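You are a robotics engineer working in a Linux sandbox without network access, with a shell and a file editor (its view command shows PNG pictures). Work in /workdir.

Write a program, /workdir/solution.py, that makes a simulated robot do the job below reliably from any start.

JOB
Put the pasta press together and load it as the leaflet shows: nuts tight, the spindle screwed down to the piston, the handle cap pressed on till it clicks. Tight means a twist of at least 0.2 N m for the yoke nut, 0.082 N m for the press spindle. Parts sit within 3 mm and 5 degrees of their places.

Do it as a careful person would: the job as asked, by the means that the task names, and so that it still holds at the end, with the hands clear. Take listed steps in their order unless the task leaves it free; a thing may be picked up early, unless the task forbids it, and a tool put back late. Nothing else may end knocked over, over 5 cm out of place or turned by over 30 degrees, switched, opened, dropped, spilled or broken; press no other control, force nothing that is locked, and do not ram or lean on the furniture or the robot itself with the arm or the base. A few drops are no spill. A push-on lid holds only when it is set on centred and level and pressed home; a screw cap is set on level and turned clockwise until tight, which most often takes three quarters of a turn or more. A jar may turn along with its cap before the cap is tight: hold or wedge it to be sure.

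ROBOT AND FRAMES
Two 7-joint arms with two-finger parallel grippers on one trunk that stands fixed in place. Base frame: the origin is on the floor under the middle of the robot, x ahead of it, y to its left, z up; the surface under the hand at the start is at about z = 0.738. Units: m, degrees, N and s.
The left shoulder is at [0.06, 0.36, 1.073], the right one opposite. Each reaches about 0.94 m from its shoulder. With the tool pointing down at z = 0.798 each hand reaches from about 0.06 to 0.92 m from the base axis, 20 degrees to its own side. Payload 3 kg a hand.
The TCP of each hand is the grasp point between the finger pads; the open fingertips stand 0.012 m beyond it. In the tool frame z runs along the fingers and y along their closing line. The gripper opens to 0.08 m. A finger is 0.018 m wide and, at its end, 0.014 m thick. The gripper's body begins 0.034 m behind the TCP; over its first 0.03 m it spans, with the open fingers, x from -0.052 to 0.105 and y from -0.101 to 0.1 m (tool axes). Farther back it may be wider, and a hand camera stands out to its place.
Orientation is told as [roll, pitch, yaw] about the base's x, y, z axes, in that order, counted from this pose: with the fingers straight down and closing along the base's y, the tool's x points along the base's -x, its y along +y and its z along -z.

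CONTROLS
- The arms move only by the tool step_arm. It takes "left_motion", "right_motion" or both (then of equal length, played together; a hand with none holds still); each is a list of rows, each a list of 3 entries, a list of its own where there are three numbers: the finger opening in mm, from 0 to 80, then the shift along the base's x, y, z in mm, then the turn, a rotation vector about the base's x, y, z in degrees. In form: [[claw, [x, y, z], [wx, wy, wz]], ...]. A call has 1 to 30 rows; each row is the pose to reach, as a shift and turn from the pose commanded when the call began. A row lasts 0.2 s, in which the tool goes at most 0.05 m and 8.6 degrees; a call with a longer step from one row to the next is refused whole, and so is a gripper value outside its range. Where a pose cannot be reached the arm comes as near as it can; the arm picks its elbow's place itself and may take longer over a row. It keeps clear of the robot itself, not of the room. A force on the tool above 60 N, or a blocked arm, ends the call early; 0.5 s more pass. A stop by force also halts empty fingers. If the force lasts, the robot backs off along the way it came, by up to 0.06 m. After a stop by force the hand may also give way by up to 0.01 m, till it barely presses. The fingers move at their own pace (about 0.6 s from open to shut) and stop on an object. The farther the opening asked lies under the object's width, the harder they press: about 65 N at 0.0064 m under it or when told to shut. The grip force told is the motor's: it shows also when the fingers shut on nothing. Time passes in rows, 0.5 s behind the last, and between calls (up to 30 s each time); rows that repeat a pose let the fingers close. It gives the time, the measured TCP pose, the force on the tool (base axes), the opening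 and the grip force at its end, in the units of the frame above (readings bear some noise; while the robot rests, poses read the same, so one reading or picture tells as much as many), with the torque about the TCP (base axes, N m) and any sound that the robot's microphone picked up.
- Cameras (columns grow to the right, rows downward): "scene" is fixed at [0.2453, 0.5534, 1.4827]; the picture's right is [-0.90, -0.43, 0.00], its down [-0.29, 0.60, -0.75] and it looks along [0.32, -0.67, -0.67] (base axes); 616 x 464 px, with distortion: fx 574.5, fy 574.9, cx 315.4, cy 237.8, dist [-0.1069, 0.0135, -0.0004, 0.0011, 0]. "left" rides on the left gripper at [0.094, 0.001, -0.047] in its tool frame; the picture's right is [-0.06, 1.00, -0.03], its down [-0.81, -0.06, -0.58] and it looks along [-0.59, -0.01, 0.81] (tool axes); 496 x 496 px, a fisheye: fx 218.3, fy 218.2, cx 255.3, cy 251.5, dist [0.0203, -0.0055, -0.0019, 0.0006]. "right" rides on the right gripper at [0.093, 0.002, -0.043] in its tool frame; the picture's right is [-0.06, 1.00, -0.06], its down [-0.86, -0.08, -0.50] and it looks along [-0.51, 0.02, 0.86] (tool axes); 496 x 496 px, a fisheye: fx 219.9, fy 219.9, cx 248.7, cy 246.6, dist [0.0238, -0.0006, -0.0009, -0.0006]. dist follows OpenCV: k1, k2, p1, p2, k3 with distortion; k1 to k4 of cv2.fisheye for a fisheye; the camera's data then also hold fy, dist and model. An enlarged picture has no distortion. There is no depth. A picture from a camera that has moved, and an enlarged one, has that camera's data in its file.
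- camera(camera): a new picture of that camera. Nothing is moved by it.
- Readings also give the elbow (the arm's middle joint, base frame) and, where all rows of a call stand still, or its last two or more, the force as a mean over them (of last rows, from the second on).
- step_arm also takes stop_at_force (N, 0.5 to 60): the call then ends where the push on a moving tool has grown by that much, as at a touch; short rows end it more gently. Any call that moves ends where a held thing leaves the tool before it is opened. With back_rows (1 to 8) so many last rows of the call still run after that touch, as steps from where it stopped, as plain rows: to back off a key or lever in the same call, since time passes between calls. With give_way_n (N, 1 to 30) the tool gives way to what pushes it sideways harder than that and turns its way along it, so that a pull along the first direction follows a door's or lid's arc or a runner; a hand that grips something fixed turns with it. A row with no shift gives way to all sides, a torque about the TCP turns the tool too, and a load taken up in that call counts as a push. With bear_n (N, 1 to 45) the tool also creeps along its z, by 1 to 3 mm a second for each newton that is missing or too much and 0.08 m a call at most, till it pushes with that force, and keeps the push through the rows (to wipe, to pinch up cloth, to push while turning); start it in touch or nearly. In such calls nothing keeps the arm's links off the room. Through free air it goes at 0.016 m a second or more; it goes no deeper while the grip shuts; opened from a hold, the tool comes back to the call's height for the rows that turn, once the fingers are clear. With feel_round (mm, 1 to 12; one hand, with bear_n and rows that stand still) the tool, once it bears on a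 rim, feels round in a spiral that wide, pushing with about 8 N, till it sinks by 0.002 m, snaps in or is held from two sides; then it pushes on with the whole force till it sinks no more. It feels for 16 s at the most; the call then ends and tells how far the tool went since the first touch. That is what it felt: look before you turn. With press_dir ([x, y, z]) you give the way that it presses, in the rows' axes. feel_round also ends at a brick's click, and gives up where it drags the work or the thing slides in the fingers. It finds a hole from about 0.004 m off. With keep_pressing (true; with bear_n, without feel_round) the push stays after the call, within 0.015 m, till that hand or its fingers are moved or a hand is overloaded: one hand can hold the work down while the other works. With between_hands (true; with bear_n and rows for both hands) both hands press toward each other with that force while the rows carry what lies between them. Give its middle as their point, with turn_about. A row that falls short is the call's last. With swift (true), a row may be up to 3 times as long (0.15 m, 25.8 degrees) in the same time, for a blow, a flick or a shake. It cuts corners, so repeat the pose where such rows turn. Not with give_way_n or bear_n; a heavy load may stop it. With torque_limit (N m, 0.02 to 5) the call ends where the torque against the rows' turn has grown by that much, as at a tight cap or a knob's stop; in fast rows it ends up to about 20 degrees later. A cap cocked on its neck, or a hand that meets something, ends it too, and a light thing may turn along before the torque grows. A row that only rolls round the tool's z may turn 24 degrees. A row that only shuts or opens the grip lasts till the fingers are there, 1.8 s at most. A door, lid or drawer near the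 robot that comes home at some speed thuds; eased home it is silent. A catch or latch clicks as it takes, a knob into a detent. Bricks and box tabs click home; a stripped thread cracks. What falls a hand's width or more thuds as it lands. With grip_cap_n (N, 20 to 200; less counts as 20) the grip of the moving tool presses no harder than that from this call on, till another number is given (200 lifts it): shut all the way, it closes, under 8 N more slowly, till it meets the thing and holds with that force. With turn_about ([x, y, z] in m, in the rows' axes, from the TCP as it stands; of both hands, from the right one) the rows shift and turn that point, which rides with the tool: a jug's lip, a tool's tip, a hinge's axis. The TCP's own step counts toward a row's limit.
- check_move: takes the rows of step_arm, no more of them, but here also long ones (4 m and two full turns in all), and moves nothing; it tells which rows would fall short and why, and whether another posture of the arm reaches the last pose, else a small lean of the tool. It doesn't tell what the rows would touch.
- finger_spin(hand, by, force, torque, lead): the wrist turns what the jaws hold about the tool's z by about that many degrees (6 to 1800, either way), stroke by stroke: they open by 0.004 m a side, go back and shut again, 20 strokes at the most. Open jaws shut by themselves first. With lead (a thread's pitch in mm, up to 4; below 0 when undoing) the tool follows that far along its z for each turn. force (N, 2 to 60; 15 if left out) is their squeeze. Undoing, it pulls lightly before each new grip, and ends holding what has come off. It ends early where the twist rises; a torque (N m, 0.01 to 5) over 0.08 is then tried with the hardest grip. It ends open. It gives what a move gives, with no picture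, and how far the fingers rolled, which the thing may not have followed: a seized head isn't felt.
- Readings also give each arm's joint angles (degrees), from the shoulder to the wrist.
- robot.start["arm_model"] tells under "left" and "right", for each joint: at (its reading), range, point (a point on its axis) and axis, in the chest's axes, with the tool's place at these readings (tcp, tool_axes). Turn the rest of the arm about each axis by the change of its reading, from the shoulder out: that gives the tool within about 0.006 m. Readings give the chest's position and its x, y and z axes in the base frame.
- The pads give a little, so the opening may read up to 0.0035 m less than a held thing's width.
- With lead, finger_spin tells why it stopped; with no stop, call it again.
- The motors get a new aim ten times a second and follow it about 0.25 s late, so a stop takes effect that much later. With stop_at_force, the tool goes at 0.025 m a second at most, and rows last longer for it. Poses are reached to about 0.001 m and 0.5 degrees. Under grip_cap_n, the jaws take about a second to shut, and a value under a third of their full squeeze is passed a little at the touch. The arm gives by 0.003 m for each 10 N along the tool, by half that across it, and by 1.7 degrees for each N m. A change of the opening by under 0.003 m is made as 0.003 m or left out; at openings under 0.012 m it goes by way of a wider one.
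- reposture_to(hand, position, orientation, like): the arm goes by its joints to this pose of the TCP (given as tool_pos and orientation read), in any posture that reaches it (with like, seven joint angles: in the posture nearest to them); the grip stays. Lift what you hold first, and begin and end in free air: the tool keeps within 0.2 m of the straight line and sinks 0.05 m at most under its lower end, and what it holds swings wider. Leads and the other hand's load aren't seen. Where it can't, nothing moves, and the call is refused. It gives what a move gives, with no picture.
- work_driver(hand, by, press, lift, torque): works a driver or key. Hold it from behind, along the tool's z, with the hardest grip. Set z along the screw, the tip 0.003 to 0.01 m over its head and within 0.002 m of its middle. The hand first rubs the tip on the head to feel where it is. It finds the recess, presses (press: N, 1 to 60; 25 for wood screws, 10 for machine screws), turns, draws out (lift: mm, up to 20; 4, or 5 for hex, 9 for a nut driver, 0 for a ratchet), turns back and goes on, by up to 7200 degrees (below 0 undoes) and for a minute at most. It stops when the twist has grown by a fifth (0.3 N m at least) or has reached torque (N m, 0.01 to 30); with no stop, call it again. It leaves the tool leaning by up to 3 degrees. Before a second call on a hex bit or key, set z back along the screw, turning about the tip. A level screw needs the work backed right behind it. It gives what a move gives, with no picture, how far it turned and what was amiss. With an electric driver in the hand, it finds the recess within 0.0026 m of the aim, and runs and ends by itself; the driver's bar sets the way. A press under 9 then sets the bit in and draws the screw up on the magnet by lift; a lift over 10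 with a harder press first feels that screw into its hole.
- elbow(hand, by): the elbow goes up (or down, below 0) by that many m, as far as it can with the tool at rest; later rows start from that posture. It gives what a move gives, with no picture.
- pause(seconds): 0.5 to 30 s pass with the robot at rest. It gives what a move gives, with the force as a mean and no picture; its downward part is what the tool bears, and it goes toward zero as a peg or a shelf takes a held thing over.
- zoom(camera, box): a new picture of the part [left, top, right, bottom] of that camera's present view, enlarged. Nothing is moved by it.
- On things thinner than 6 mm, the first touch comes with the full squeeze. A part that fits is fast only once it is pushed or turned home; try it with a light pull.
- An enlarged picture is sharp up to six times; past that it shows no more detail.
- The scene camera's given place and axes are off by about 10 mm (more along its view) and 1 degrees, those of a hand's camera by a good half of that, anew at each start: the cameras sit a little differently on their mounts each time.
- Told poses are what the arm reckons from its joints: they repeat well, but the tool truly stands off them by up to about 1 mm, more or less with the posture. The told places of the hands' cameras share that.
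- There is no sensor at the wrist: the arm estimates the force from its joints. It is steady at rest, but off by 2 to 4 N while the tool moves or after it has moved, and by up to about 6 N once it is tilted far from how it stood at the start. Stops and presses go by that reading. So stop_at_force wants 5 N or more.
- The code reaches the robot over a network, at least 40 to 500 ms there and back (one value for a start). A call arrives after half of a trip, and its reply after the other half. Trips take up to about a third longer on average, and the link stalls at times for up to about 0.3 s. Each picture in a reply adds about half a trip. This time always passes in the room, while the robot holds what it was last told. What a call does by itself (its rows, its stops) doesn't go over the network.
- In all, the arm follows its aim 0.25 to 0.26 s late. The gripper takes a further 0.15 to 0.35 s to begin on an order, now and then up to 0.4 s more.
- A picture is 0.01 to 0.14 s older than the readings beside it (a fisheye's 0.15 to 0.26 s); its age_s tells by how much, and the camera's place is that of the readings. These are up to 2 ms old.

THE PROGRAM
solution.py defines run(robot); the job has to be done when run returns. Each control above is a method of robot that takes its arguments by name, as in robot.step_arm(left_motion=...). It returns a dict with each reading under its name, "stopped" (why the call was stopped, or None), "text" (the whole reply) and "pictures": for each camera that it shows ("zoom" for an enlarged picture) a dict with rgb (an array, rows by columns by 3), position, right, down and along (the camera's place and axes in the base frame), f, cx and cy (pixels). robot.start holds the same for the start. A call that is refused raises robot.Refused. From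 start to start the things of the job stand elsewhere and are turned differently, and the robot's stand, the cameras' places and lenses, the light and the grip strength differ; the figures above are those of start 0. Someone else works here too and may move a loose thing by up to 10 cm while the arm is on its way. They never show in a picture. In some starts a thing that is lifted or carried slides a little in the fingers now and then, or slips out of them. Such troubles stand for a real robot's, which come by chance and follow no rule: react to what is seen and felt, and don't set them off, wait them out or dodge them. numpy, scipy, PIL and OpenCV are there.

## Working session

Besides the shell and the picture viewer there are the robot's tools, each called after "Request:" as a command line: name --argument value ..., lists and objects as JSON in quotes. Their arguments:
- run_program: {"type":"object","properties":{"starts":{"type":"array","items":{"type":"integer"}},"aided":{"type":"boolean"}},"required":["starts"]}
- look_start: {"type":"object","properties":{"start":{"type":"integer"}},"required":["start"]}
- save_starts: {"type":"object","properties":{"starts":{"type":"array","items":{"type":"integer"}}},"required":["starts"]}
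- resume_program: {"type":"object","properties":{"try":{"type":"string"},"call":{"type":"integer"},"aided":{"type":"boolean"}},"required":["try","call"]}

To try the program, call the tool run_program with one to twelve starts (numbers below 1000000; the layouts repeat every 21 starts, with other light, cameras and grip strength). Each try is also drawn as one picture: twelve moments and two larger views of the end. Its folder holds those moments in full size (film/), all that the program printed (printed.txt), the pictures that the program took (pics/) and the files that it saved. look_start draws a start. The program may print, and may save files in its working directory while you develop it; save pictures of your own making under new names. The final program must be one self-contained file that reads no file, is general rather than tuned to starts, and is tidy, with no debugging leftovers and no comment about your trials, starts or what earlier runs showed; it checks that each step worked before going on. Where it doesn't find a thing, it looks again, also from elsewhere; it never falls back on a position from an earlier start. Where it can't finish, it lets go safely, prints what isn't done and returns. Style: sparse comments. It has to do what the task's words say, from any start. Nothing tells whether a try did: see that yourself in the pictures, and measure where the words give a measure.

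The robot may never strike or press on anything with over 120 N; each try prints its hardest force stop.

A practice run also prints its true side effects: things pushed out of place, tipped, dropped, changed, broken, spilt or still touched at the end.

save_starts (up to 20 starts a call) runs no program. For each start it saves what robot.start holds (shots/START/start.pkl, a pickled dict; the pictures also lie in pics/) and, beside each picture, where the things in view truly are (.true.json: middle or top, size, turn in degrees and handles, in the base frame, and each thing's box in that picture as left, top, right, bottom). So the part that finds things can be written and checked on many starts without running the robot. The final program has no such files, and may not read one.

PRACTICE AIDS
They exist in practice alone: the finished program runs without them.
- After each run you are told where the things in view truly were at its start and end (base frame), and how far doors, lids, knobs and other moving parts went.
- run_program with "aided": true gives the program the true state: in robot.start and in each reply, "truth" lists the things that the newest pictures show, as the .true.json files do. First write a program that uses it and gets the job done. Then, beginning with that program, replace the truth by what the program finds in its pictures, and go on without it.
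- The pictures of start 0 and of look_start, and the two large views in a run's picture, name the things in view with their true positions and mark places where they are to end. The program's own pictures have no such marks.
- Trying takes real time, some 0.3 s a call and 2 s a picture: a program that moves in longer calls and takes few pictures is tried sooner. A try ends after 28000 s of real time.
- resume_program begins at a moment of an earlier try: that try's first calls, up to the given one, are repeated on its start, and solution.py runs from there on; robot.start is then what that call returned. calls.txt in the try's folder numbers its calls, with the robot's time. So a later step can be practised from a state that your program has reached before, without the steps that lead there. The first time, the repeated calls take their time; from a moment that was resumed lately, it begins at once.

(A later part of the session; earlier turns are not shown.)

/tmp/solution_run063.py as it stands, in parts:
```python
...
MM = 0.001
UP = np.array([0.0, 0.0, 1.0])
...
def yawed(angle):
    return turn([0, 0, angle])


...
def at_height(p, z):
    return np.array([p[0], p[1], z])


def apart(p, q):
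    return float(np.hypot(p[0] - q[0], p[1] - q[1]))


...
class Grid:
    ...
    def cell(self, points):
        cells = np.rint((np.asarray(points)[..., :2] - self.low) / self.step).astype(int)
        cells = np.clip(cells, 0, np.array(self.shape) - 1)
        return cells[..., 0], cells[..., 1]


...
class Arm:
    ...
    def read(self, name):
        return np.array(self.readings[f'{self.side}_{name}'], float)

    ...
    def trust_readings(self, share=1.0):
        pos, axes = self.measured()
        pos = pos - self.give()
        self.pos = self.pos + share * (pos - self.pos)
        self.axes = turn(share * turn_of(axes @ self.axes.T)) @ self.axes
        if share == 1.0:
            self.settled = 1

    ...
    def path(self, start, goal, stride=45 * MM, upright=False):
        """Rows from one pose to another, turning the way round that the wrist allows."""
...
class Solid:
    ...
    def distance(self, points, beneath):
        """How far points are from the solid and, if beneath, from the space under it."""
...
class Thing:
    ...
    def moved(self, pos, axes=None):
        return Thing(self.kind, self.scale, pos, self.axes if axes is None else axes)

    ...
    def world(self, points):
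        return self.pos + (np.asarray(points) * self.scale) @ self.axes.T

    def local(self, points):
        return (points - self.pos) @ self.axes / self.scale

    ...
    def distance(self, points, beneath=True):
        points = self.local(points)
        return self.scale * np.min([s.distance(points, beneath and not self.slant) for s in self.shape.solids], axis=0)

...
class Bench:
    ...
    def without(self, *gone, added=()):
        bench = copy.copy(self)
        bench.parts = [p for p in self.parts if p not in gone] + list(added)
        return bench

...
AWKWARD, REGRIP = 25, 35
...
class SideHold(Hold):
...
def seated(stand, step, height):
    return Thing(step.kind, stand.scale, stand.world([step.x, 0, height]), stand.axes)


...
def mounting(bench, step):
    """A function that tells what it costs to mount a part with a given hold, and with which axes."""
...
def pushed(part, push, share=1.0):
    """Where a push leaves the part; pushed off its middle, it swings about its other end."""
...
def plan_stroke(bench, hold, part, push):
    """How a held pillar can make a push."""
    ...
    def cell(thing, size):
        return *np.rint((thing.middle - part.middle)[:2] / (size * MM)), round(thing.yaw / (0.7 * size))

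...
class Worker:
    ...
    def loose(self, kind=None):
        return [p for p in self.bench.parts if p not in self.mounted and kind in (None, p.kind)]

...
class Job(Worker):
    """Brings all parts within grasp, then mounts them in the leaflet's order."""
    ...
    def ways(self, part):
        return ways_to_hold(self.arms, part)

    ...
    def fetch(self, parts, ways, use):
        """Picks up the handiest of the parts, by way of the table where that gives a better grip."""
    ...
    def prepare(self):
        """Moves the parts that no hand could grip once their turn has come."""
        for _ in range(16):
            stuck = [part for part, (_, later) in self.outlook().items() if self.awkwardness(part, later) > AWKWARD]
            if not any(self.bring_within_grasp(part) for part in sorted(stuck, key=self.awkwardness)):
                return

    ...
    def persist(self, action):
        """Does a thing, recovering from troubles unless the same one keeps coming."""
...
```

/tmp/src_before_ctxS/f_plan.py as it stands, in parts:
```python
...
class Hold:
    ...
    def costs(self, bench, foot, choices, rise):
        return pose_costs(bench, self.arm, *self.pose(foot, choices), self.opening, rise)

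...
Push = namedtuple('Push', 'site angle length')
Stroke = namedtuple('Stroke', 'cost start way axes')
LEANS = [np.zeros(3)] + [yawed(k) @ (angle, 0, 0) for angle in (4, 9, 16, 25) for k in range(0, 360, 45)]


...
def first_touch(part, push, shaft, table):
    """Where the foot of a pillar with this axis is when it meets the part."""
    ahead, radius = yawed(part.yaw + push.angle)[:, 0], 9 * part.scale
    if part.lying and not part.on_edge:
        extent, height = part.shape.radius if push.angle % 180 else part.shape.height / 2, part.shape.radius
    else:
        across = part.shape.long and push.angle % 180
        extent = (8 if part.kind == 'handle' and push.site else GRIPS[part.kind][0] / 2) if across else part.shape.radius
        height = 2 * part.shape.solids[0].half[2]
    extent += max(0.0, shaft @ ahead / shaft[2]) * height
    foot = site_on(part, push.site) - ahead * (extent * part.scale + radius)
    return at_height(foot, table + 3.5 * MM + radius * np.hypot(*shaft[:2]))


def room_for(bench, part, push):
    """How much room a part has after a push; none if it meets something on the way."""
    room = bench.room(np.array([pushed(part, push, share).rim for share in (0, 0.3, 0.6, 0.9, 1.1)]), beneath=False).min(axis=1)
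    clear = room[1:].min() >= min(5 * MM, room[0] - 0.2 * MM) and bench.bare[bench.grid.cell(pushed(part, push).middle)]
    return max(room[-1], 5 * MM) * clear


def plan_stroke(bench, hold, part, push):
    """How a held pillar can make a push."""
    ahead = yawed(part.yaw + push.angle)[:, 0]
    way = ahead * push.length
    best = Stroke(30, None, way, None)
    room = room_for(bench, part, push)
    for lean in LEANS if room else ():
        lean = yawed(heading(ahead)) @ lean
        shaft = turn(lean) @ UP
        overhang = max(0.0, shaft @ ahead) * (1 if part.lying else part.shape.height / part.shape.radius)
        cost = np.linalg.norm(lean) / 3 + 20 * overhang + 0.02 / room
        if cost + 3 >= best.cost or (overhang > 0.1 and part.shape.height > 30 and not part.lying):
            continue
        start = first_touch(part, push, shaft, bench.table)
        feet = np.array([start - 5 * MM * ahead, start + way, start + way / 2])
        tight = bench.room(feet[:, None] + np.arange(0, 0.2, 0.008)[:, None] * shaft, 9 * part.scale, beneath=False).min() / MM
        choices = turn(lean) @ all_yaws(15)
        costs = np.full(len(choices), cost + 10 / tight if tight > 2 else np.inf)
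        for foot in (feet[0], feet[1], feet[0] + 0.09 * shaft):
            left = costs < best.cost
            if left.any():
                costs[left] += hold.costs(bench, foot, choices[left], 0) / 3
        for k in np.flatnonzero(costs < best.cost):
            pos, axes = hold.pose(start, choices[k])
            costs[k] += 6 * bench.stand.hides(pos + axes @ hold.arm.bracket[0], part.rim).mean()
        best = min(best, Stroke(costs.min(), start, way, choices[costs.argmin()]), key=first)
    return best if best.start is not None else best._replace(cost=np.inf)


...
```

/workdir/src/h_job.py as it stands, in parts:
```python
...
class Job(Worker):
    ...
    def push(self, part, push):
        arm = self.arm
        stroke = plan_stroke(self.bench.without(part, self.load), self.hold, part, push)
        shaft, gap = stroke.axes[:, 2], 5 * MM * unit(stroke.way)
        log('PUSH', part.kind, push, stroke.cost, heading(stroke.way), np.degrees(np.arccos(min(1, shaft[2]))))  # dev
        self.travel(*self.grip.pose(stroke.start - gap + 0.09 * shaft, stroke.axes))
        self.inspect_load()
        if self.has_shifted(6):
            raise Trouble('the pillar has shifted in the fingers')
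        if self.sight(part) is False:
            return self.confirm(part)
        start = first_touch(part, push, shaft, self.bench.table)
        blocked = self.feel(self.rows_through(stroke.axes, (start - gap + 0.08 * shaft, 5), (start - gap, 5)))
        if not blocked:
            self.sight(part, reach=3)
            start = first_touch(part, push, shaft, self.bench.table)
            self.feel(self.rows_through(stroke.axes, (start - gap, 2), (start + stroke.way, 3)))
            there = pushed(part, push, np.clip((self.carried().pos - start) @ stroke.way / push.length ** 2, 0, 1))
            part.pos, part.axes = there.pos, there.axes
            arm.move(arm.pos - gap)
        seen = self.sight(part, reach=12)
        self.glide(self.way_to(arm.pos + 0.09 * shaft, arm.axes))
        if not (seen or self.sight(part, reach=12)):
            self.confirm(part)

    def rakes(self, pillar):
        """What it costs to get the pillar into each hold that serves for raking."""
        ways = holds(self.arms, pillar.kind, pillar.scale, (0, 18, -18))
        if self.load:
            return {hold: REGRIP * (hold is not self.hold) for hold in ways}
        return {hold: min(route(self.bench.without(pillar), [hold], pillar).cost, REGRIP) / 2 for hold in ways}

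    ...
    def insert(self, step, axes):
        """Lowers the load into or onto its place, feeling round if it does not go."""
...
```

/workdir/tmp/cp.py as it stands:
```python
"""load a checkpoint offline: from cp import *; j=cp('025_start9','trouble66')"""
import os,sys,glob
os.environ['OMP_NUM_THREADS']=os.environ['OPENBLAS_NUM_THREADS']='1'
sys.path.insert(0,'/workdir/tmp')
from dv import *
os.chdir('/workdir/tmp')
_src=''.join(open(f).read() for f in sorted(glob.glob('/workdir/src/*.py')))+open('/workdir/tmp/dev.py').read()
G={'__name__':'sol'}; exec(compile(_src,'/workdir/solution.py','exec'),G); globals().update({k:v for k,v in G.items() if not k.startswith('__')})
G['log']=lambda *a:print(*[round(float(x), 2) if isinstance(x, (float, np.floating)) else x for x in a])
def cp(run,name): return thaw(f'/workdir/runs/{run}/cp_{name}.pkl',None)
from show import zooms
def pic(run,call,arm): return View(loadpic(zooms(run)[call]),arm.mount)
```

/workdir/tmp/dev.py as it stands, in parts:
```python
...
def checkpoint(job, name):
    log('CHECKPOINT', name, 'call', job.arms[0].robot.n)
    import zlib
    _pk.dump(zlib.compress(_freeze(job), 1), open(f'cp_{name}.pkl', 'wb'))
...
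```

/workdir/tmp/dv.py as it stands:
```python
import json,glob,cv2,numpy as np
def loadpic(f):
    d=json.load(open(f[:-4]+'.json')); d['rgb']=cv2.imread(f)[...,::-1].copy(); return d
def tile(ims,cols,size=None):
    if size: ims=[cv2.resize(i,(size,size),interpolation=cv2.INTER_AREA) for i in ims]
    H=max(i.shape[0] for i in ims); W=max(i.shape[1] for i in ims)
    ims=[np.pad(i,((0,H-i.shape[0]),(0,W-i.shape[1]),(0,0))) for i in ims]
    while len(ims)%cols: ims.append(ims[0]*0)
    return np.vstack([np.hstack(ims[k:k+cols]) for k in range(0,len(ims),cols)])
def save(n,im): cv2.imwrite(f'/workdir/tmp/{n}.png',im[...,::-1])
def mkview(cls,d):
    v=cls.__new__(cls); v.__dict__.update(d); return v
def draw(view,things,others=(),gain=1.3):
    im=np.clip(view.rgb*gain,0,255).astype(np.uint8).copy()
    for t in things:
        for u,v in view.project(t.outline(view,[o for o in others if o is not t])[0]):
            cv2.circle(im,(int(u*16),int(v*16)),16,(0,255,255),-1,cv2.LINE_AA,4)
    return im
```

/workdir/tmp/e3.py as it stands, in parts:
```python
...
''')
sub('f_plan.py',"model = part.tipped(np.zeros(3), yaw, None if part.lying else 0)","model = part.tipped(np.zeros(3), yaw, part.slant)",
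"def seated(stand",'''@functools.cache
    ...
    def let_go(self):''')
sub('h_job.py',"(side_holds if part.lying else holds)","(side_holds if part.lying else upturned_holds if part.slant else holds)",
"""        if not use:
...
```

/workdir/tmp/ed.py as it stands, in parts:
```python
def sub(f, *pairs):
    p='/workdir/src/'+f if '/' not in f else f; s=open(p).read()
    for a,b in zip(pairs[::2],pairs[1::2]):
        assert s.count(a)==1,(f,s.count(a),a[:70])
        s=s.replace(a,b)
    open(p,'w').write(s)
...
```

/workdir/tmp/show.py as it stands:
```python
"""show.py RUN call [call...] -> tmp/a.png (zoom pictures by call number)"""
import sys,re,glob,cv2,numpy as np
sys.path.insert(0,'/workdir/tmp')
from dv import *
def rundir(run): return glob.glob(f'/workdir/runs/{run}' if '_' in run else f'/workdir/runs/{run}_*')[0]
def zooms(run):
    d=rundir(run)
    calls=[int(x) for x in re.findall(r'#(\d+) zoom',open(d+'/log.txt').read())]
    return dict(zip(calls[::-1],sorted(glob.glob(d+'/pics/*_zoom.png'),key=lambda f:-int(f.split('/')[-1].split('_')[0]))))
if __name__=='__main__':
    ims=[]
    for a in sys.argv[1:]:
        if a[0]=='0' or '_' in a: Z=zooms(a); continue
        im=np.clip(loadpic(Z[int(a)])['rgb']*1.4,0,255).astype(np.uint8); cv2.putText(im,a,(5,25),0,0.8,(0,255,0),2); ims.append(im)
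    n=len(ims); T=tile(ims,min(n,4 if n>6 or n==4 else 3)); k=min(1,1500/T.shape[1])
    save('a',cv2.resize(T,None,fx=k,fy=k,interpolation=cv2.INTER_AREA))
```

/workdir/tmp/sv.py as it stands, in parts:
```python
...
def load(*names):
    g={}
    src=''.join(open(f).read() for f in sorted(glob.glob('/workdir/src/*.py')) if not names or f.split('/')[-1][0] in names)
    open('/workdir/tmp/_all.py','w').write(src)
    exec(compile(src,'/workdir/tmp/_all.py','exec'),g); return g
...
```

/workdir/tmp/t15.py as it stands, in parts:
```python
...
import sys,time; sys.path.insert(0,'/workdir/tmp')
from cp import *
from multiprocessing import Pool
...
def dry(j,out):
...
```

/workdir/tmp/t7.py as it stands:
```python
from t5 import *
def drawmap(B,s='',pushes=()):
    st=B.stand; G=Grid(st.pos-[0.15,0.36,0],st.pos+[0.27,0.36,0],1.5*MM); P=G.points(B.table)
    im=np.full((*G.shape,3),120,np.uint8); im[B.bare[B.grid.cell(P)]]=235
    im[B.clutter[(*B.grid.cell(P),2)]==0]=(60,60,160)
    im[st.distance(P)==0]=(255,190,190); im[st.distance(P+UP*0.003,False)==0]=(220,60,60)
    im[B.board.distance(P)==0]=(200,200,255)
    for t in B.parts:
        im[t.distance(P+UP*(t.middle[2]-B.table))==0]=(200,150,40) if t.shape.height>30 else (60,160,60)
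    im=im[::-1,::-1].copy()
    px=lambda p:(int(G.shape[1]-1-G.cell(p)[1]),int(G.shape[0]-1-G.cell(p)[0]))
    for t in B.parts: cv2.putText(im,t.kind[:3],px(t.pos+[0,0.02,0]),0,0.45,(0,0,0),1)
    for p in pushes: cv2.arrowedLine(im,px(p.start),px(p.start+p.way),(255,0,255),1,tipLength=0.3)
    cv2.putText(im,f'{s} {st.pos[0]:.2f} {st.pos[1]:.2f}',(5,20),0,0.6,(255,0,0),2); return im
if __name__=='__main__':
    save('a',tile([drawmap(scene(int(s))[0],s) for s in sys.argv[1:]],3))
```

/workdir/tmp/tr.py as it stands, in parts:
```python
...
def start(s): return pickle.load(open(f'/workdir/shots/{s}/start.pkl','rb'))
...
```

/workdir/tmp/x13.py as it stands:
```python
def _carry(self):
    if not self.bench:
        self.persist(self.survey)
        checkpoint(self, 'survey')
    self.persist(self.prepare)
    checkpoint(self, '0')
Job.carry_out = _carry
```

```bash
cd /workdir && python - <<'EOF'
import sys; sys.path.insert(0,'tmp')
from ed import *
sub('f_plan.py',
"""Stroke = namedtuple('Stroke', 'cost start way axes')
LEANS = [np.zeros(3)] + [yawed(k) @ (angle, 0, 0) for angle in (4, 9, 16, 25) for k in range(0, 360, 45)]
""","""Stroke = namedtuple('Stroke', 'cost start way axes back')
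# How a pillar leans to rake a part along, and to poke it out from under the deck.
LEANS = [np.zeros(3)] + [yawed(k) @ (angle, 0, 0) for angle in (4, 9, 16, 25) for k in range(0, 360, 45)]
POKES = [(0, -angle, 0) for angle in (45, 58, 68)]
POKING_TILT = 40
""",
"""    extent += max(0.0, shaft @ ahead / shaft[2]) * height
""","""    extent += max(0.0, shaft @ ahead / shaft[2]) * height - 9 * min(0.0, shaft @ ahead) ** 2
""",
"""    best = Stroke(30, None, way, None)
    room = room_for(bench, part, push)
    for lean in LEANS if room else ():
""","""    best = Stroke(30, None, way, None, None)
    poking = abs(hold.tilt) == POKING_TILT
    room = room_for(bench, part, push) if not poking or bench.stand.distance(part.rim).min() < 10 * MM else 0
    for lean in () if not room else POKES if poking else LEANS:
""",
"""        cost = np.linalg.norm(lean) / 3 + 20""","""        cost = (np.linalg.norm(lean) - POKING_TILT * poking) / 3 + 20""",
"""        start = first_touch(part, push, shaft, bench.table)
        feet""","""        start, back = first_touch(part, push, shaft, bench.table), (0.15 if poking else 0.09) * shaft
        if poking and bench.stand.distance(start + back) < 25 * MM:
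            continue
        feet""",
"feet[0] + 0.09 * shaft","feet[0] + back",
"choices[costs.argmin()]), key=first)\n    return best if","choices[costs.argmin()], back), key=first)\n    return best if")
sub('h_job.py',
"stroke.start - gap + 0.09 * shaft","stroke.start - gap + stroke.back",
"(start - gap + 0.08 * shaft, 5)","(start - gap + 0.9 * stroke.back, 5)",
"arm.pos + 0.09 * shaft","arm.pos + stroke.back",
"pillar.scale, (0, 18, -18))","pillar.scale, (0, 18, -18, POKING_TILT, -POKING_TILT))")
EOF
cat > tmp/t21.py <<'EOF'
"""parts put under the deck: t21.py N seed"""
import sys,time; sys.path.insert(0,'/workdir/tmp')
from t15 import *
def case(a):
    r,kind,x,y=a
    cv2.setNumThreads(1); out=[]; G['log']=lambda *a:None
    j=cp(r,'0'); t0=time.time(); st=j.bench.stand
    p=j.loose(kind)[0]; p.pos=st.world([x,y,0])
    dry(j,out)
    return f'{r} {kind} {x},{y} stand {st.pos[:2]} '+' '.join(out).split('|')[0]+(out[-1] if 'FAIL' in out[-1] else 'OK')+f' ({time.time()-t0:.0f}s)'
if __name__=='__main__':
    rng=np.random.default_rng(int(sys.argv[2]))
    j=cp('064_start117','0'); l=j.bench.stand.local(np.array([0.723,0.189,0.738]))
    cases=[('064_start117','cap',int(l[0]),int(l[1]))]+[(f'062_start{rng.choice([105,107,108,109,110,111,112,113,114,115,116])}',rng.choice(['cap','nut','die','piston']),int(rng.uniform(-35,35)),int(rng.uniform(-35,35))) for _ in range(int(sys.argv[1]))]
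    for r in Pool(2).imap(case,cases): print(r,flush=True)
EOF
timeout 550 python tmp/t21.py 7 0
```

```text
064_start117 cap -8,13 stand [0.73 0.2 ] pillar:r40/0=19~c12~c20>T pillar:l0/0=2~c10~c11~c11~c9~c10>T OK (26s)
062_start115 die -16,-32 stand [ 0.68 -0.06] pillar:r40/0=16~d19>T pillar:r-18/0=9~d10>T OK (12s)
062_start105 cap 21,28 stand [ 0.7  -0.07] pillar:l0/0=17>T piston:r0/0=15>T handle:l-10/0=23>T yoke:l0/0=12>T pillar:r40/0=18~c5~c5~c12~c25>T pillar:r0/0=2~c7~c8~c8>T OK (45s)
062_start111 die 16,3 stand [0.64 0.15] pillar:l40/0=16~d10~d18>T OK (8s)
062_start112 piston 22,-34 stand [ 0.7  -0.07] pillar:l40/0=16~p17>T pillar:r0/0=2~p8~p9~p10>T OK (15s)
062_start110 piston -32,16 stand [0.7 0.1] barrel:l0/0=14>T pillar:r40/0=17~p7~p12~p22>T pillar:l18/0=9~p14~p8>T OK (26s)
062_start115 cap 25,2 stand [ 0.68 -0.06] handle:l-20/-45=34>T pillar:l40/0=16~c14~c21>T pillar:r0/0=2~c8~c7>T cap:l30/0=34>T OK (25s)
062_start105 nut -5,-33 stand [ 0.7  -0.07] dough:r0/0=15>T pillar:r40/0=18~n21>T pillar:r0/0=2~n8~n5~n5~n7~n6~n6>T OK (27s)
```

```bash
cd /workdir && cat > tmp/x14.py <<'EOF'
def _carry(self):
    self.readings.update({k: v for k, v in self.arm.robot.start.items() if k != 'pictures'})
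    for arm in self.arms: arm.trust_readings()
    self.persist(self.recover)
    self.persist(self.prepare)
    checkpoint(self, '0')
Job.carry_out = _carry
EOF
tmp/build 064_start117 trouble156 tmp/x14.py
```

```text
CHECKPOINT trouble156 call 156
```

Request:
resume_program --try "063_start117" --call 156

```text
start 117: the program ran to its end; ended at 1020 s after 337 calls; force stops 0; side effects: none; picture: runs/065_start117/film.png
truly, at the start (base frame, m): bronze die middle [0.539, -0.097, 0.745], turned -106.0 degrees; press barrel middle [0.821, 0.301, 0.784], turned 100.0 degrees; roll of stiff dough middle [0.632, 0.141, 0.77], turned -98.0 degrees; press piston middle [0.597, 0.372, 0.755], turned 117.0 degrees; press pillar middle [0.887, 0.068, 0.811], turned 36.0 degrees; press pillar middle [0.87, 0.008, 0.811], turned 36.0 degrees; press yoke middle [0.595, 0.003, 0.75], turned -104.0 degrees; press handle middle [0.798, 0.517, 0.745], turned -3.0 degrees; yoke nut middle [0.478, 0.326, 0.745], turned 121.0 degrees; yoke nut middle [0.596, 0.234, 0.745], turned -56.0 degrees; press spindle middle [0.878, -0.045, 0.806], turned 90.0 degrees; handle cap middle [0.67, 0.203, 0.747], turned -167.0 degrees
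truly, at the end (base frame, m): bronze die middle [0.539, -0.097, 0.745], turned -106.0 degrees; press barrel middle [0.821, 0.301, 0.784], turned 100.0 degrees; roll of stiff dough middle [0.461, 0.179, 0.77], turned -34.0 degrees; press piston middle [0.597, 0.372, 0.755], turned 117.0 degrees; press pillar middle [0.887, 0.068, 0.811], turned 36.0 degrees; press pillar middle [0.52, 0.1, 0.799], turned -37.0 degrees; press yoke middle [0.595, 0.003, 0.75], turned -104.0 degrees; press handle middle [0.798, 0.517, 0.745], turned -3.0 degrees; yoke nut middle [0.478, 0.326, 0.745], turned 121.0 degrees; yoke nut middle [0.596, 0.234, 0.745], turned -56.0 degrees; press spindle middle [0.878, -0.045, 0.806], turned 90.0 degrees; handle cap middle [0.804, 0.037, 0.747], turned -169.0 degrees
The pasta press is put together and loaded.
```

```bash
cd /workdir && C=4000 tmp/ev 065_start117 0 9999
```

```text
 poses [(0, 0.94), (90, 0.55), (90, 0.52), (90, 0.48)] leaning 0 0.96 [-0.39 0.95 88.97] 0.01|FOUND cap 0 [723.37 188.57 747.45] 61.21 0.35 0.94|STUCK ['cap']|raking budget left 1121 174.18|RAKE cap [('r', 40, 0, 300), ('r', 40, 0, 300), ('l', 0, 0, 240), ('l', 0, 0, 220), ('l', 0, 0, 220), ('l', 0,
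PICK pillar 19.23 right 40 0 [870.79 9.02 748.86]|sight pillar [-0.72 0.38] 0.0 0.47 1.0|opening 15.9 16.87
 PUSH cap 0, 300, 0.034) 11.38 1.21 58.0|in hand pillar [0.17 -0.09 0.27] 0.18 0.47 0|sight cap [-1.92 2.41] 0.0 0.51 0.95|sight cap [-0.83 -0.31] 0.0 0.4 0.3|sight cap [-0.27 -1.15] 0.0 0.53 0.33
 PUSH cap 0, 300, 0.034) 16.62 1.21 68.0|in hand pillar [-0.39 0.06 0.22] -0.02 0.38 0|sight cap [-0.05 0.46] 0.0 0.48 1.0|sight cap [-0.99 -0.78] 0.0 0.61 0.39|sight cap [-1.84 -0.56] 0.0 0.6 0.39|raking budget left 576 125.16|REPLAN [('l', 0, 0, 240), ('l', 0, 0, 240), ('l', 0, 0, 220), ('l', 0, 0, 200), ('l', 0, 0, 180)]|SET DOWN pillar [520. 99.62 738.08]|in hand pillar [-0.74 -0.02 -0.46] -0.12 0.46 0|foot [-0.21 -0.37 -1.07]|sight pillar [0.1 0.04] 0.0 0.47 1.0
PICK pillar 1.83 left 0 0 [519.88 99.29 738.08]|sight pillar [0.56 -1.77] 0.0 0.54 1.0|opening 16.8 16.87
 PUSH cap 0, 240, 0.034) 13.29 -58.79 9.0|in hand pillar [-0.36 -0.25 0.1 ] -0.07 0.59 0|sight cap [2.01 -1.57] 0.0 0.54 1.0|sight cap [0.09 -0.42] 0.0 0.59 1.0|sight cap [0.54 0.41] 0.0 0.51 1.0
 PUSH cap 0, 240, 0.034) 9.39 -58.79 4.0|in hand pillar [-0.21 0.11 0.1 ] -0.02 0.61 0|sight cap [-0.23 -0.02] 0.0 0.61 1.0|sight cap [0.39 -0.35] 0.0 0.53 1.0|sight cap [-0.09 0.61] 0.0 0.56 1.0
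 PUSH cap 0, 220, 0.034) 10.69 -78.79 4.0|in hand pillar [0.36 0.12 0.04] 0.05 0.66 0|sight cap [-0.31 0.24] 0.0 0.6 1.0|sight cap [0.28 -0.23] 0.0 0.55 1.0|sight cap [-0.99 -0.01] 0.0 0.56 1.0
 PUSH cap 0, 200, 0.034) 8.96 -98.79 4.0|in hand pillar [0.14 0.04 0.24] -0.02 0.59 0|sight cap [0.09 0.3 ] 0.0 0.6 1.0|sight cap [-0.19 -0.15] 0.0 0.54 1.0|sight cap [-2.14 1.33] 0.0 0.55 1.0
 PUSH cap 0, 180, 0.034) 8.82 -118.79 4.0|in hand pillar [-0.39 0.05 -0.22] -0.02 0.58 0|sight cap [-0.16 0.22] 0.0 0.6 1.0|sight cap [-0.04 -0.16] 0.0 0.51 1.0|sight cap [-0.38 0.55] 0.0 0.5 1.0|SET DOWN pillar [520. 99.62 738.08]|in hand pillar [0.1 0.02 0.21] 0.02 0.56 0|foot [0.79 0.02 -0.37]|sight pillar [-0.22 0.51] 0.0 0.52 1.0|STUCK []
```

```bash
cd /workdir && tmp/build final; L=$(python - <<'EOF'
import glob,os,re
best={}
for f in sorted(glob.glob('/workdir/runs/0[456]*_start*/cp_survey.pkl')):
    d=os.path.basename(os.path.dirname(f))
    if int(d[:3])>=49 and os.path.exists(os.path.dirname(f)+'/views.pkl') and os.path.exists(os.path.dirname(f)+'/cp_11.pkl'): best[int(d.split('start')[1])%21]=d
print(' '.join(best[k] for k in sorted(best)))
EOF
); echo $L | tee tmp/layouts.txt; timeout 270 python tmp/t15.py $L > tmp/new.txt; sed 's#/workdir/src/#/tmp/src_before_ctxS/#' tmp/cp.py > tmp/cp_old.py; sed 's/from cp import/from cp_old import/' tmp/t15.py > tmp/t15_old.py; timeout 270 python tmp/t15_old.py $L > tmp/old.txt; wc -l tmp/new.txt tmp/old.txt; diff <(sed 's/ ([0-9]*s)//' tmp/old.txt) <(sed 's/ ([0-9]*s)//' tmp/new.txt)
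```

```text
062_start105 053_start85 062_start107 062_start108 062_start109 062_start110 062_start111 062_start112 062_start113 062_start114 062_start115 062_start116 049_start75 050_start76 053_start77 053_start78 053_start79 053_start80 053_start81 053_start82 053_start104
  15 tmp/new.txt
  16 tmp/old.txt
  31 total
16d15
< 053_start78 cap:l25/0=33>T pillar:l-18/0=10~n8~n9~n10>T | die:r35/0=33 nut:r15/0=19>T nut:r35/0=28>T spindle:r0/0=8>T
```

```bash
cd /workdir && cat tmp/t11.py
```

```text
"""Monte Carlo: a part lies somewhere; dry run of recover's righting loop"""
from t7 import *
import t5
G=load(); globals().update(G); t5.__dict__.update(G)
KIND_=os.environ.get('K','pillar'); N=int(os.environ.get('N',4)); AT=os.environ.get('AT','pick')
def dry(B,arms,out,S):
    class J(Job):
        def __init__(self): self.arms,self.bench,self.mounted,self.load=arms,B,[],None; self.grip=self.hold=None
        def pick_up(self,part,way): self.load,self.hold,self.grip=part,way.hold,way.hold; out.append(f'{part.kind[:3]}:{d(way)}')
        def set_down(self,there,axes): self.load.pos,self.load.axes=there.pos,(axes if there.slant else yawed(there.moved(there.pos,axes).yaw)); self.load=None; out[-1]+='>L' if there.slant else '>T'
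        def hand_over(self): self.load.axes=np.eye(3); self.hold=self.grip=Hold(arms[0],self.load.kind,self.load.scale)
        def push(self,part,push):
            k=plan_stroke(self.bench.without(part,self.load),self.hold,part,push); S.append(k); u=pushed(part,push); part.pos,part.axes=u.pos,u.axes; out.append(f'~{k.cost:.0f}')
    return J()
def job(a):
    s,k=a; cv2.setNumThreads(1); G['log']=lambda *a:None; B,arms=scene(s); rng=np.random.default_rng(s*100+k); out=[]; S=[]; t0=time.time()
    if B.board.local(next(p for p in B.parts if p.kind=='spindle').pos)[0]<0: B.board.axes=yawed(180)@B.board.axes
    j=dry(B,arms,out,S)
    n=rng.choice([i for i,st in enumerate(STEPS) if st.kind==KIND_]+[0]*(KIND_=='pillar' and AT=='pick'))
    for step in STEPS[:n]:
        p=j.loose(step.kind)[0]; q=seated(B.stand,step,step.home); p.pos,p.axes=q.pos,q.axes; j.mounted.append(p)
    p=j.loose(KIND_)[0]; b=B.without(p); src=p.pos if AT=='pick' else B.stand.world([STEPS[n].x,0,0])
    while True:
        yaw=rng.uniform(0,360); c=at_height(src+(yawed(yaw)[:,0]*rng.uniform(0.03,0.1)+rng.normal(0,0.025,3) if AT=='pick' else rng.normal(0,0.09,3)),B.table)
        on=B.board.distance(c)==0; sl=rng.choice([0,180]) if p.shape.long else rng.choice([0,90,180]) if KIND_ in('nut','cap') else SLANTS.get(KIND_,90)
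        t=p.tipped(c+on*UP*BOARD*p.scale,yaw+180*rng.integers(2),sl*(KIND_!='handle'))
        if b.room(t.rim+UP*0.001,beneath=False).min()>0.0004 and B.clutter[(*B.grid.cell(t.rim),1)].min()>0 and B.bare[B.grid.cell(c)]: break
    p.pos,p.axes=t.pos,t.axes; im0=B.without(); im0.parts=[q.moved(q.pos) for q in B.parts]
    import signal
    def late(*a): raise TimeoutError
    signal.signal(signal.SIGALRM,late); signal.alarm(int(os.environ.get('T',100)))
    try:
        for _ in range(12):
            if p.slant: j.stand_up(p)
        if p.slant: out.append('FAIL loop')
        elif j.awkwardness(p)==np.inf:
            j.prepare()
            if j.awkwardness(p)==np.inf: out.append('FAIL stuck')
    except Trouble as e: out.append('FAIL')
    except TimeoutError: out.insert(0,'FAIL time')
    signal.alarm(0)
    bad='FAIL' in ' '.join(out)
    return f'{s}.{k} n{n}{" board"*int(on)} '+' '.join(out)[:110]+f' ({time.time()-t0:.0f}s)',bad,drawmap(im0,f'{s}.{k}',S) if bad else None
if __name__=='__main__':
    ims=[]; n=0
    A=[tuple(map(int,a.split('.'))) for a in sys.argv[1:]] or [(s,k) for s in range(21) for k in range(N)]
    for r,bad,im in Pool(2).imap(job,A):
        if bad or os.environ.get('V'): print(r,flush=True)
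        if im is not None: ims.append(im)
    print(len(ims),'of',len(A),'fail')
    if ims: save('a',tile(ims[:12],3))
```

```bash
cd /workdir && cat > tmp/t22.py <<'EOF'
"""Monte Carlo dry run: a part is found up to 10 cm off when its turn has come. t22.py N seed"""
import sys,time,signal; sys.path.insert(0,'/workdir/tmp')
from t15 import *
def case(a):
    r,seed=a; rng=np.random.default_rng(seed)
    cv2.setNumThreads(1); out=[]; G['log']=lambda *a:None
    n=int(rng.integers(12)); j=cp(r,str(n)); B=j.bench; t0=time.time()
    class J(Job):
        def pick_up(self,part,way): self.load,self.hold,self.grip=part,way.hold,way.hold; out.append(f'{part.kind[:3]}:{d(way)}')
        def set_down(self,there,axes): self.load.pos,self.load.axes=there.pos,axes; self.load=None; out[-1]+='>T'
        def push(self,part,push):
            k=plan_stroke(self.bench.without(part,self.load),self.hold,part,push); u=pushed(part,push); part.pos,part.axes=u.pos,u.axes; out[-1]+='~'
        def take_hold(self,part,way): self.pick_up(part,way); out[-1]='OFF'+out[-1]
        def unscrew(self,step): pass
        def lift_off(self,step): pass
        def inspect_load(self): pass
    j.__class__=J
    p=min(j.loose(j.step.kind),key=j.awkwardness); b=B.without(p)
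    for _ in range(200):
        t=p.moved(at_height(p.pos+yawed(rng.uniform(0,360))[:,0]*rng.uniform(0.04,0.1),B.table))
        if b.room(t.rim+UP*0.001,beneath=False).min()>0.004 and B.clutter[(*B.grid.cell(t.rim),1)].min()>0 and B.bare[B.grid.cell(t.pos)]: break
    else: return None
    p.pos=t.pos; where=B.stand.local(p.pos)[:2].round(); far=min(apart(a.shoulder,p.pos) for a in j.arms)
    def late(*a): raise TimeoutError
    signal.signal(signal.SIGALRM,late); signal.alarm(150)
    try:
        for _ in range(24):
            if len(j.mounted)>n: break
            step,parts=j.step,j.loose(j.step.kind)
            if min(map(j.awkwardness,parts))>2*AWKWARD: j.prepare()
            if j.step is not step: continue
            j.fetch(parts,j.ways(parts[0]),lambda q:mounting(B.without(q),step)); q=j.load; j.load=None
            s=seated(B.stand,step,step.home); q.pos,q.axes=s.pos,s.axes; j.mounted.append(q)
            if q is not p and len(j.mounted)>n and p not in j.mounted: n+=1
    except (Trouble,TimeoutError) as e: out.insert(0,f'FAIL {e!r}'[:60])
    signal.alarm(0)
    return f'{r} {seed} {p.kind} at {where} far {far:.3f} '+' '.join(out)[:150]+f' ({time.time()-t0:.0f}s)'
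if __name__=='__main__':
    L=open('/workdir/tmp/layouts.txt').read().split(); N,s0=int(sys.argv[1]),int(sys.argv[2])
    for r in Pool(2).imap_unordered(case,[(L[k%21],k) for k in range(s0,s0+N)]):
        if r: print(r,flush=True)
EOF
timeout 560 python tmp/t22.py 210 0 > tmp/mc.txt; wc -l tmp/mc.txt; grep -c FAIL tmp/mc.txt; grep "FAIL\|OFF" tmp/mc.txt | cut -c1-210
```

```text
210 tmp/mc.txt
1
062_start107 2 handle at [-200. -129.] far 0.886 OFFspi:l0/0=5>T spi:r-18/0=9~~>T spi:l0/0=5 han:r15/45=28>T han:l0/0=8 (27s)
050_start76 139 pillar at [-144. -178.] far 0.894 FAIL Trouble('the pillar cannot be gripped where it is') (3s)
062_start111 132 handle at [ 115. -140.] far 0.725 OFFspi:l0/0=4>T spi:l0/0=2~>T spi:l0/0=4 han:l10/68=29>T han:l0/0=8 (5s)
053_start104 146 handle at [322. -72.] far 0.830 OFFspi:r0/0=4>T spi:l-18/0=9~~>T spi:r0/0=4 han:r-20/-45=33>T han:r0/0=6 (6s)
```

```bash
cd /workdir && L=$(cut -d' ' -f16- tmp/layouts.txt); timeout 270 python tmp/t15.py $L > tmp/new.txt; timeout 270 python tmp/t15_old.py $L > tmp/old.txt; wc -l tmp/new.txt tmp/old.txt; diff <(sed 's/ ([0-9]*s)//' tmp/old.txt) <(sed 's/ ([0-9]*s)//' tmp/new.txt) && echo same; tmp/build final; md5sum solution.py; diff /tmp/solution_run063.py solution.py
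```

```text
   6 tmp/new.txt
   6 tmp/old.txt
  12 total
4c4
< 053_start81 pillar:r-10/0=14>T pillar:l-18/0=9~d14~d21>T pillar:l0/0=2~d16~d10>T | die:r40/0=28 dough:l-20/0=30 pillar:l-20/0=25 spindle:r-15/0=17>T
---
> 053_start81 pillar:r40/0=20~d17>T pillar:l18/0=9~d11~d12>T | die:r40/0=28 dough:l-20/0=26 pillar:l-20/0=25 spindle:r-15/0=17>T
376e90df4df64bedf131ce12390ac4b3  solution.py
1443c1443,1444
< Stroke = namedtuple('Stroke', 'cost start way axes')
---
> Stroke = namedtuple('Stroke', 'cost start way axes back')
> # How a pillar leans to rake a part along, and to poke it out from under the deck.
1444a1446,1447
> POKES = [(0, -angle, 0) for angle in (45, 58, 68)]
> POKING_TILT = 40
1478c1481
<     extent += max(0.0, shaft @ ahead / shaft[2]) * height
---
>     extent += max(0.0, shaft @ ahead / shaft[2]) * height - 9 * min(0.0, shaft @ ahead) ** 2
1494,1496c1497,1500
<     best = Stroke(30, None, way, None)
<     room = room_for(bench, part, push)
<     for lean in LEANS if room else ():
---
>     best = Stroke(30, None, way, None, None)
>     poking = abs(hold.tilt) == POKING_TILT
>     room = room_for(bench, part, push) if not poking or bench.stand.distance(part.rim).min() < 10 * MM else 0
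>     for lean in () if not room else POKES if poking else LEANS:
1500c1504
<         cost = np.linalg.norm(lean) / 3 + 20 * overhang + 0.02 / room
---
>         cost = (np.linalg.norm(lean) - POKING_TILT * poking) / 3 + 20 * overhang + 0.02 / room
1503c1507,1509
<         start = first_touch(part, push, shaft, bench.table)
---
>         start, back = first_touch(part, push, shaft, bench.table), (0.15 if poking else 0.09) * shaft
>         if poking and bench.stand.distance(start + back) < 25 * MM:
>             continue
1508c1514
<         for foot in (feet[0], feet[1], feet[0] + 0.09 * shaft):
---
>         for foot in (feet[0], feet[1], feet[0] + back):
1515c1521
<         best = min(best, Stroke(costs.min(), start, way, choices[costs.argmin()]), key=first)
---
>         best = min(best, Stroke(costs.min(), start, way, choices[costs.argmin()], back), key=first)
2121c2127
<         self.travel(*self.grip.pose(stroke.start - gap + 0.09 * shaft, stroke.axes))
---
>         self.travel(*self.grip.pose(stroke.start - gap + stroke.back, stroke.axes))
2128c2134
<         blocked = self.feel(self.rows_through(stroke.axes, (start - gap + 0.08 * shaft, 5), (start - gap, 5)))
---
>         blocked = self.feel(self.rows_through(stroke.axes, (start - gap + 0.9 * stroke.back, 5), (start - gap, 5)))
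2137c2143
<         self.glide(self.way_to(arm.pos + 0.09 * shaft, arm.axes))
---
>         self.glide(self.way_to(arm.pos + stroke.back, arm.axes))
2143c2149
<         ways = holds(self.arms, pillar.kind, pillar.scale, (0, 18, -18))
---
>         ways = holds(self.arms, pillar.kind, pillar.scale, (0, 18, -18, POKING_TILT, -POKING_TILT))
```

```bash
cd /workdir && tmp/build '' '' tmp/x13.py
```

```text
(no output)
```

Request:
run_program --starts '[81,60,39,18]'

```text
start 81: the program ran to its end; ended at 422 s after 254 calls; force stops 0; side effects: none; picture: runs/066_start81/film.png
truly, at the start (base frame, m): bronze die middle [0.661, -0.153, 0.755], turned 122.0 degrees; press barrel middle [0.57, 0.363, 0.795], turned 71.0 degrees; roll of stiff dough middle [0.835, 0.166, 0.781], turned 159.0 degrees; press piston middle [0.687, 0.117, 0.766], turned -158.0 degrees; press pillar middle [0.833, -0.011, 0.822], turned -148.0 degrees; press pillar middle [0.841, -0.07, 0.822], turned -152.0 degrees; press yoke middle [0.562, 0.047, 0.76], turned -68.0 degrees; press handle middle [0.81, 0.339, 0.755], turned -79.0 degrees; yoke nut middle [0.613, 0.264, 0.755], turned 62.0 degrees; yoke nut middle [0.673, -0.007, 0.755], turned 41.0 degrees; press spindle middle [0.869, -0.112, 0.817], turned -92.0 degrees; handle cap middle [0.75, -0.204, 0.757], turned 146.0 degrees; sauce pot lid middle [0.636, 0.419, 0.762], turned -71.0 degrees
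truly, at the end (base frame, m): bronze die middle [0.661, -0.153, 0.755], turned 122.0 degrees; press barrel middle [0.57, 0.363, 0.795], turned 71.0 degrees; roll of stiff dough middle [0.851, 0.235, 0.781], turned 154.0 degrees; press piston middle [0.687, 0.117, 0.766], turned -158.0 degrees; press pillar middle [0.833, -0.011, 0.822], turned -148.0 degrees; press pillar middle [0.46, 0.053, 0.81], turned 133.0 degrees; press yoke middle [0.562, 0.047, 0.76], turned -68.0 degrees; press handle middle [0.81, 0.339, 0.755], turned -79.0 degrees; yoke nut middle [0.613, 0.264, 0.755], turned 62.0 degrees; yoke nut middle [0.673, -0.007, 0.755], turned 41.0 degrees; press spindle middle [0.869, -0.112, 0.817], turned -92.0 degrees; handle cap middle [0.75, -0.204, 0.757], turned 146.0 degrees
The pasta press is put together and loaded.

start 60: the program ran to its end; ended at 451 s after 268 calls; force stops 0; side effects: none; picture: runs/066_start60/film.png
truly, at the start (base frame, m): bronze die middle [0.66, -0.153, 0.755], turned 122.0 degrees; press barrel middle [0.57, 0.363, 0.795], turned 71.0 degrees; roll of stiff dough middle [0.835, 0.166, 0.781], turned 159.0 degrees; press piston middle [0.687, 0.117, 0.766], turned -158.0 degrees; press pillar middle [0.833, -0.011, 0.822], turned -148.0 degrees; press pillar middle [0.841, -0.071, 0.822], turned -152.0 degrees; press yoke middle [0.562, 0.046, 0.76], turned -69.0 degrees; press handle middle [0.81, 0.339, 0.755], turned -79.0 degrees; yoke nut middle [0.614, 0.264, 0.755], turned 62.0 degrees; yoke nut middle [0.673, -0.008, 0.755], turned 41.0 degrees; press spindle middle [0.869, -0.112, 0.817], turned -92.0 degrees; handle cap middle [0.75, -0.204, 0.757], turned 146.0 degrees
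truly, at the end (base frame, m): bronze die middle [0.66, -0.153, 0.755], turned 122.0 degrees; press barrel middle [0.57, 0.363, 0.795], turned 71.0 degrees; roll of stiff dough middle [0.875, 0.266, 0.781], turned 159.0 degrees; press piston middle [0.687, 0.117, 0.766], turned -158.0 degrees; press pillar middle [0.833, -0.011, 0.822], turned -148.0 degrees; press pillar middle [0.54, -0.126, 0.81], turned 115.0 degrees; press yoke middle [0.562, 0.046, 0.76], turned -69.0 degrees; press handle middle [0.81, 0.339, 0.755], turned -79.0 degrees; yoke nut middle [0.614, 0.264, 0.755], turned 62.0 degrees; yoke nut middle [0.673, -0.008, 0.755], turned 41.0 degrees; press spindle middle [0.869, -0.112, 0.817], turned -92.0 degrees; handle cap middle [0.75, -0.204, 0.757], turned 146.0 degrees
The pasta press is put together and loaded.

start 39: the program ran to its end; ended at 540 s after 307 calls; force stops 0; side effects: none; picture: runs/066_start39/film.png
truly, at the start (base frame, m): bronze die middle [0.66, -0.153, 0.755], turned 122.0 degrees; press barrel middle [0.57, 0.363, 0.795], turned 71.0 degrees; roll of stiff dough middle [0.835, 0.166, 0.781], turned 159.0 degrees; press piston middle [0.687, 0.117, 0.766], turned -158.0 degrees; press pillar middle [0.833, -0.011, 0.822], turned -148.0 degrees; press pillar middle [0.841, -0.071, 0.822], turned -152.0 degrees; press yoke middle [0.562, 0.046, 0.76], turned -69.0 degrees; press handle middle [0.81, 0.339, 0.755], turned -79.0 degrees; yoke nut middle [0.614, 0.264, 0.755], turned 62.0 degrees; yoke nut middle [0.673, -0.008, 0.755], turned 41.0 degrees; press spindle middle [0.869, -0.112, 0.817], turned -92.0 degrees; handle cap middle [0.75, -0.204, 0.757], turned 146.0 degrees
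truly, at the end (base frame, m): bronze die middle [0.66, -0.153, 0.755], turned 122.0 degrees; press barrel middle [0.57, 0.363, 0.795], turned 71.0 degrees; roll of stiff dough middle [0.853, 0.247, 0.781], turned 150.0 degrees; press piston middle [0.687, 0.117, 0.766], turned -158.0 degrees; press pillar middle [0.833, -0.011, 0.822], turned -148.0 degrees; press pillar middle [0.501, 0.213, 0.81], turned -6.0 degrees; press yoke middle [0.562, 0.046, 0.76], turned -69.0 degrees; press handle middle [0.81, 0.339, 0.755], turned -79.0 degrees; yoke nut middle [0.614, 0.264, 0.755], turned 62.0 degrees; yoke nut middle [0.673, -0.008, 0.755], turned 41.0 degrees; press spindle middle [0.869, -0.112, 0.817], turned -92.0 degrees; handle cap middle [0.75, -0.204, 0.757], turned 146.0 degrees
The pasta press is put together and loaded.

start 18: the program ran to its end; ended at 526 s after 307 calls; force stops 0; side effects: none; picture: runs/066_start18/film.png
truly, at the start (base frame, m): bronze die middle [0.661, -0.153, 0.755], turned 122.0 degrees; press barrel middle [0.57, 0.363, 0.795], turned 71.0 degrees; roll of stiff dough middle [0.835, 0.166, 0.781], turned 159.0 degrees; press piston middle [0.687, 0.117, 0.766], turned -158.0 degrees; press pillar middle [0.833, -0.011, 0.822], turned -148.0 degrees; press pillar middle [0.841, -0.07, 0.822], turned -152.0 degrees; press yoke middle [0.562, 0.047, 0.76], turned -68.0 degrees; press handle middle [0.81, 0.339, 0.755], turned -79.0 degrees; yoke nut middle [0.613, 0.264, 0.755], turned 62.0 degrees; yoke nut middle [0.673, -0.007, 0.755], turned 41.0 degrees; press spindle middle [0.869, -0.112, 0.817], turned -92.0 degrees; handle cap middle [0.75, -0.204, 0.757], turned 146.0 degrees
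truly, at the end (base frame, m): bronze die middle [0.661, -0.153, 0.755], turned 122.0 degrees; press barrel middle [0.57, 0.363, 0.795], turned 71.0 degrees; roll of stiff dough middle [0.837, 0.236, 0.781], turned 172.0 degrees; press piston middle [0.687, 0.117, 0.766], turned -158.0 degrees; press pillar middle [0.833, -0.011, 0.822], turned -148.0 degrees; press pillar middle [0.519, -0.127, 0.81], turned 116.0 degrees; press yoke middle [0.562, 0.047, 0.76], turned -68.0 degrees; press handle middle [0.81, 0.339, 0.755], turned -79.0 degrees; yoke nut middle [0.613, 0.264, 0.755], turned 62.0 degrees; yoke nut middle [0.673, -0.007, 0.755], turned 41.0 degrees; press spindle middle [0.869, -0.112, 0.817], turned -92.0 degrees; handle cap middle [0.75, -0.204, 0.757], turned 146.0 degrees
The pasta press is put together and loaded.
```

```bash
cd /workdir && tmp/build final; tmp/sm 066; for d in runs/066_*; do echo $d $(grep -h "^PUSH\|^STUCK\|^in hand" $d/log.txt | sed 's/Push(site=0, angle=//; s/length=//' | grep -v "in hand" | tr '\n' '|'); done
```

```text
18: F(dou 0 1.12)
39: F(dou 0 0.97)
60: 
81: 
runs/066_start18 STUCK ['dough']|PUSH dough 20, 0.014) 17.18 20.0 68.0|PUSH dough 100, 0.034) 15.07 100.0 4.0|PUSH dough 100, 0.034) 10.39 100.0 4.0|PUSH dough 100, 0.034) 14.66 100.0 4.0|STUCK []|
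runs/066_start39 STUCK ['dough']|PUSH dough 20, 0.014) 17.21 20.0 68.0|PUSH dough 100, 0.034) 15.39 100.0 4.0|PUSH dough 120, 0.014) 16.46 120.0 9.0|PUSH dough 100, 0.034) 16.19 100.0 4.0|PUSH dough 60, 0.034) 12.02 60.0 0.0|STUCK []|
runs/066_start60 STUCK ['dough']|PUSH dough 20, 0.014) 17.34 20.0 68.0|PUSH dough 60, 0.034) 13.82 60.0 4.0|PUSH dough 80, 0.034) 9.97 80.0 9.0|PUSH dough 100, 0.034) 8.64 100.0 9.0|STUCK []|
runs/066_start81 STUCK ['dough']|PUSH dough 20, 0.014) 17.08 20.0 68.0|PUSH dough 100, 0.034) 13.48 100.0 4.0|PUSH dough 80, 0.034) 13.19 80.0 4.0|STUCK []|
```

```bash
cd /workdir && tmp/build final; md5sum solution.py; grep -c "Spy\|RESUME\|checkpoint\|_carry" solution.py
```

```text
376e90df4df64bedf131ce12390ac4b3  solution.py
0
```

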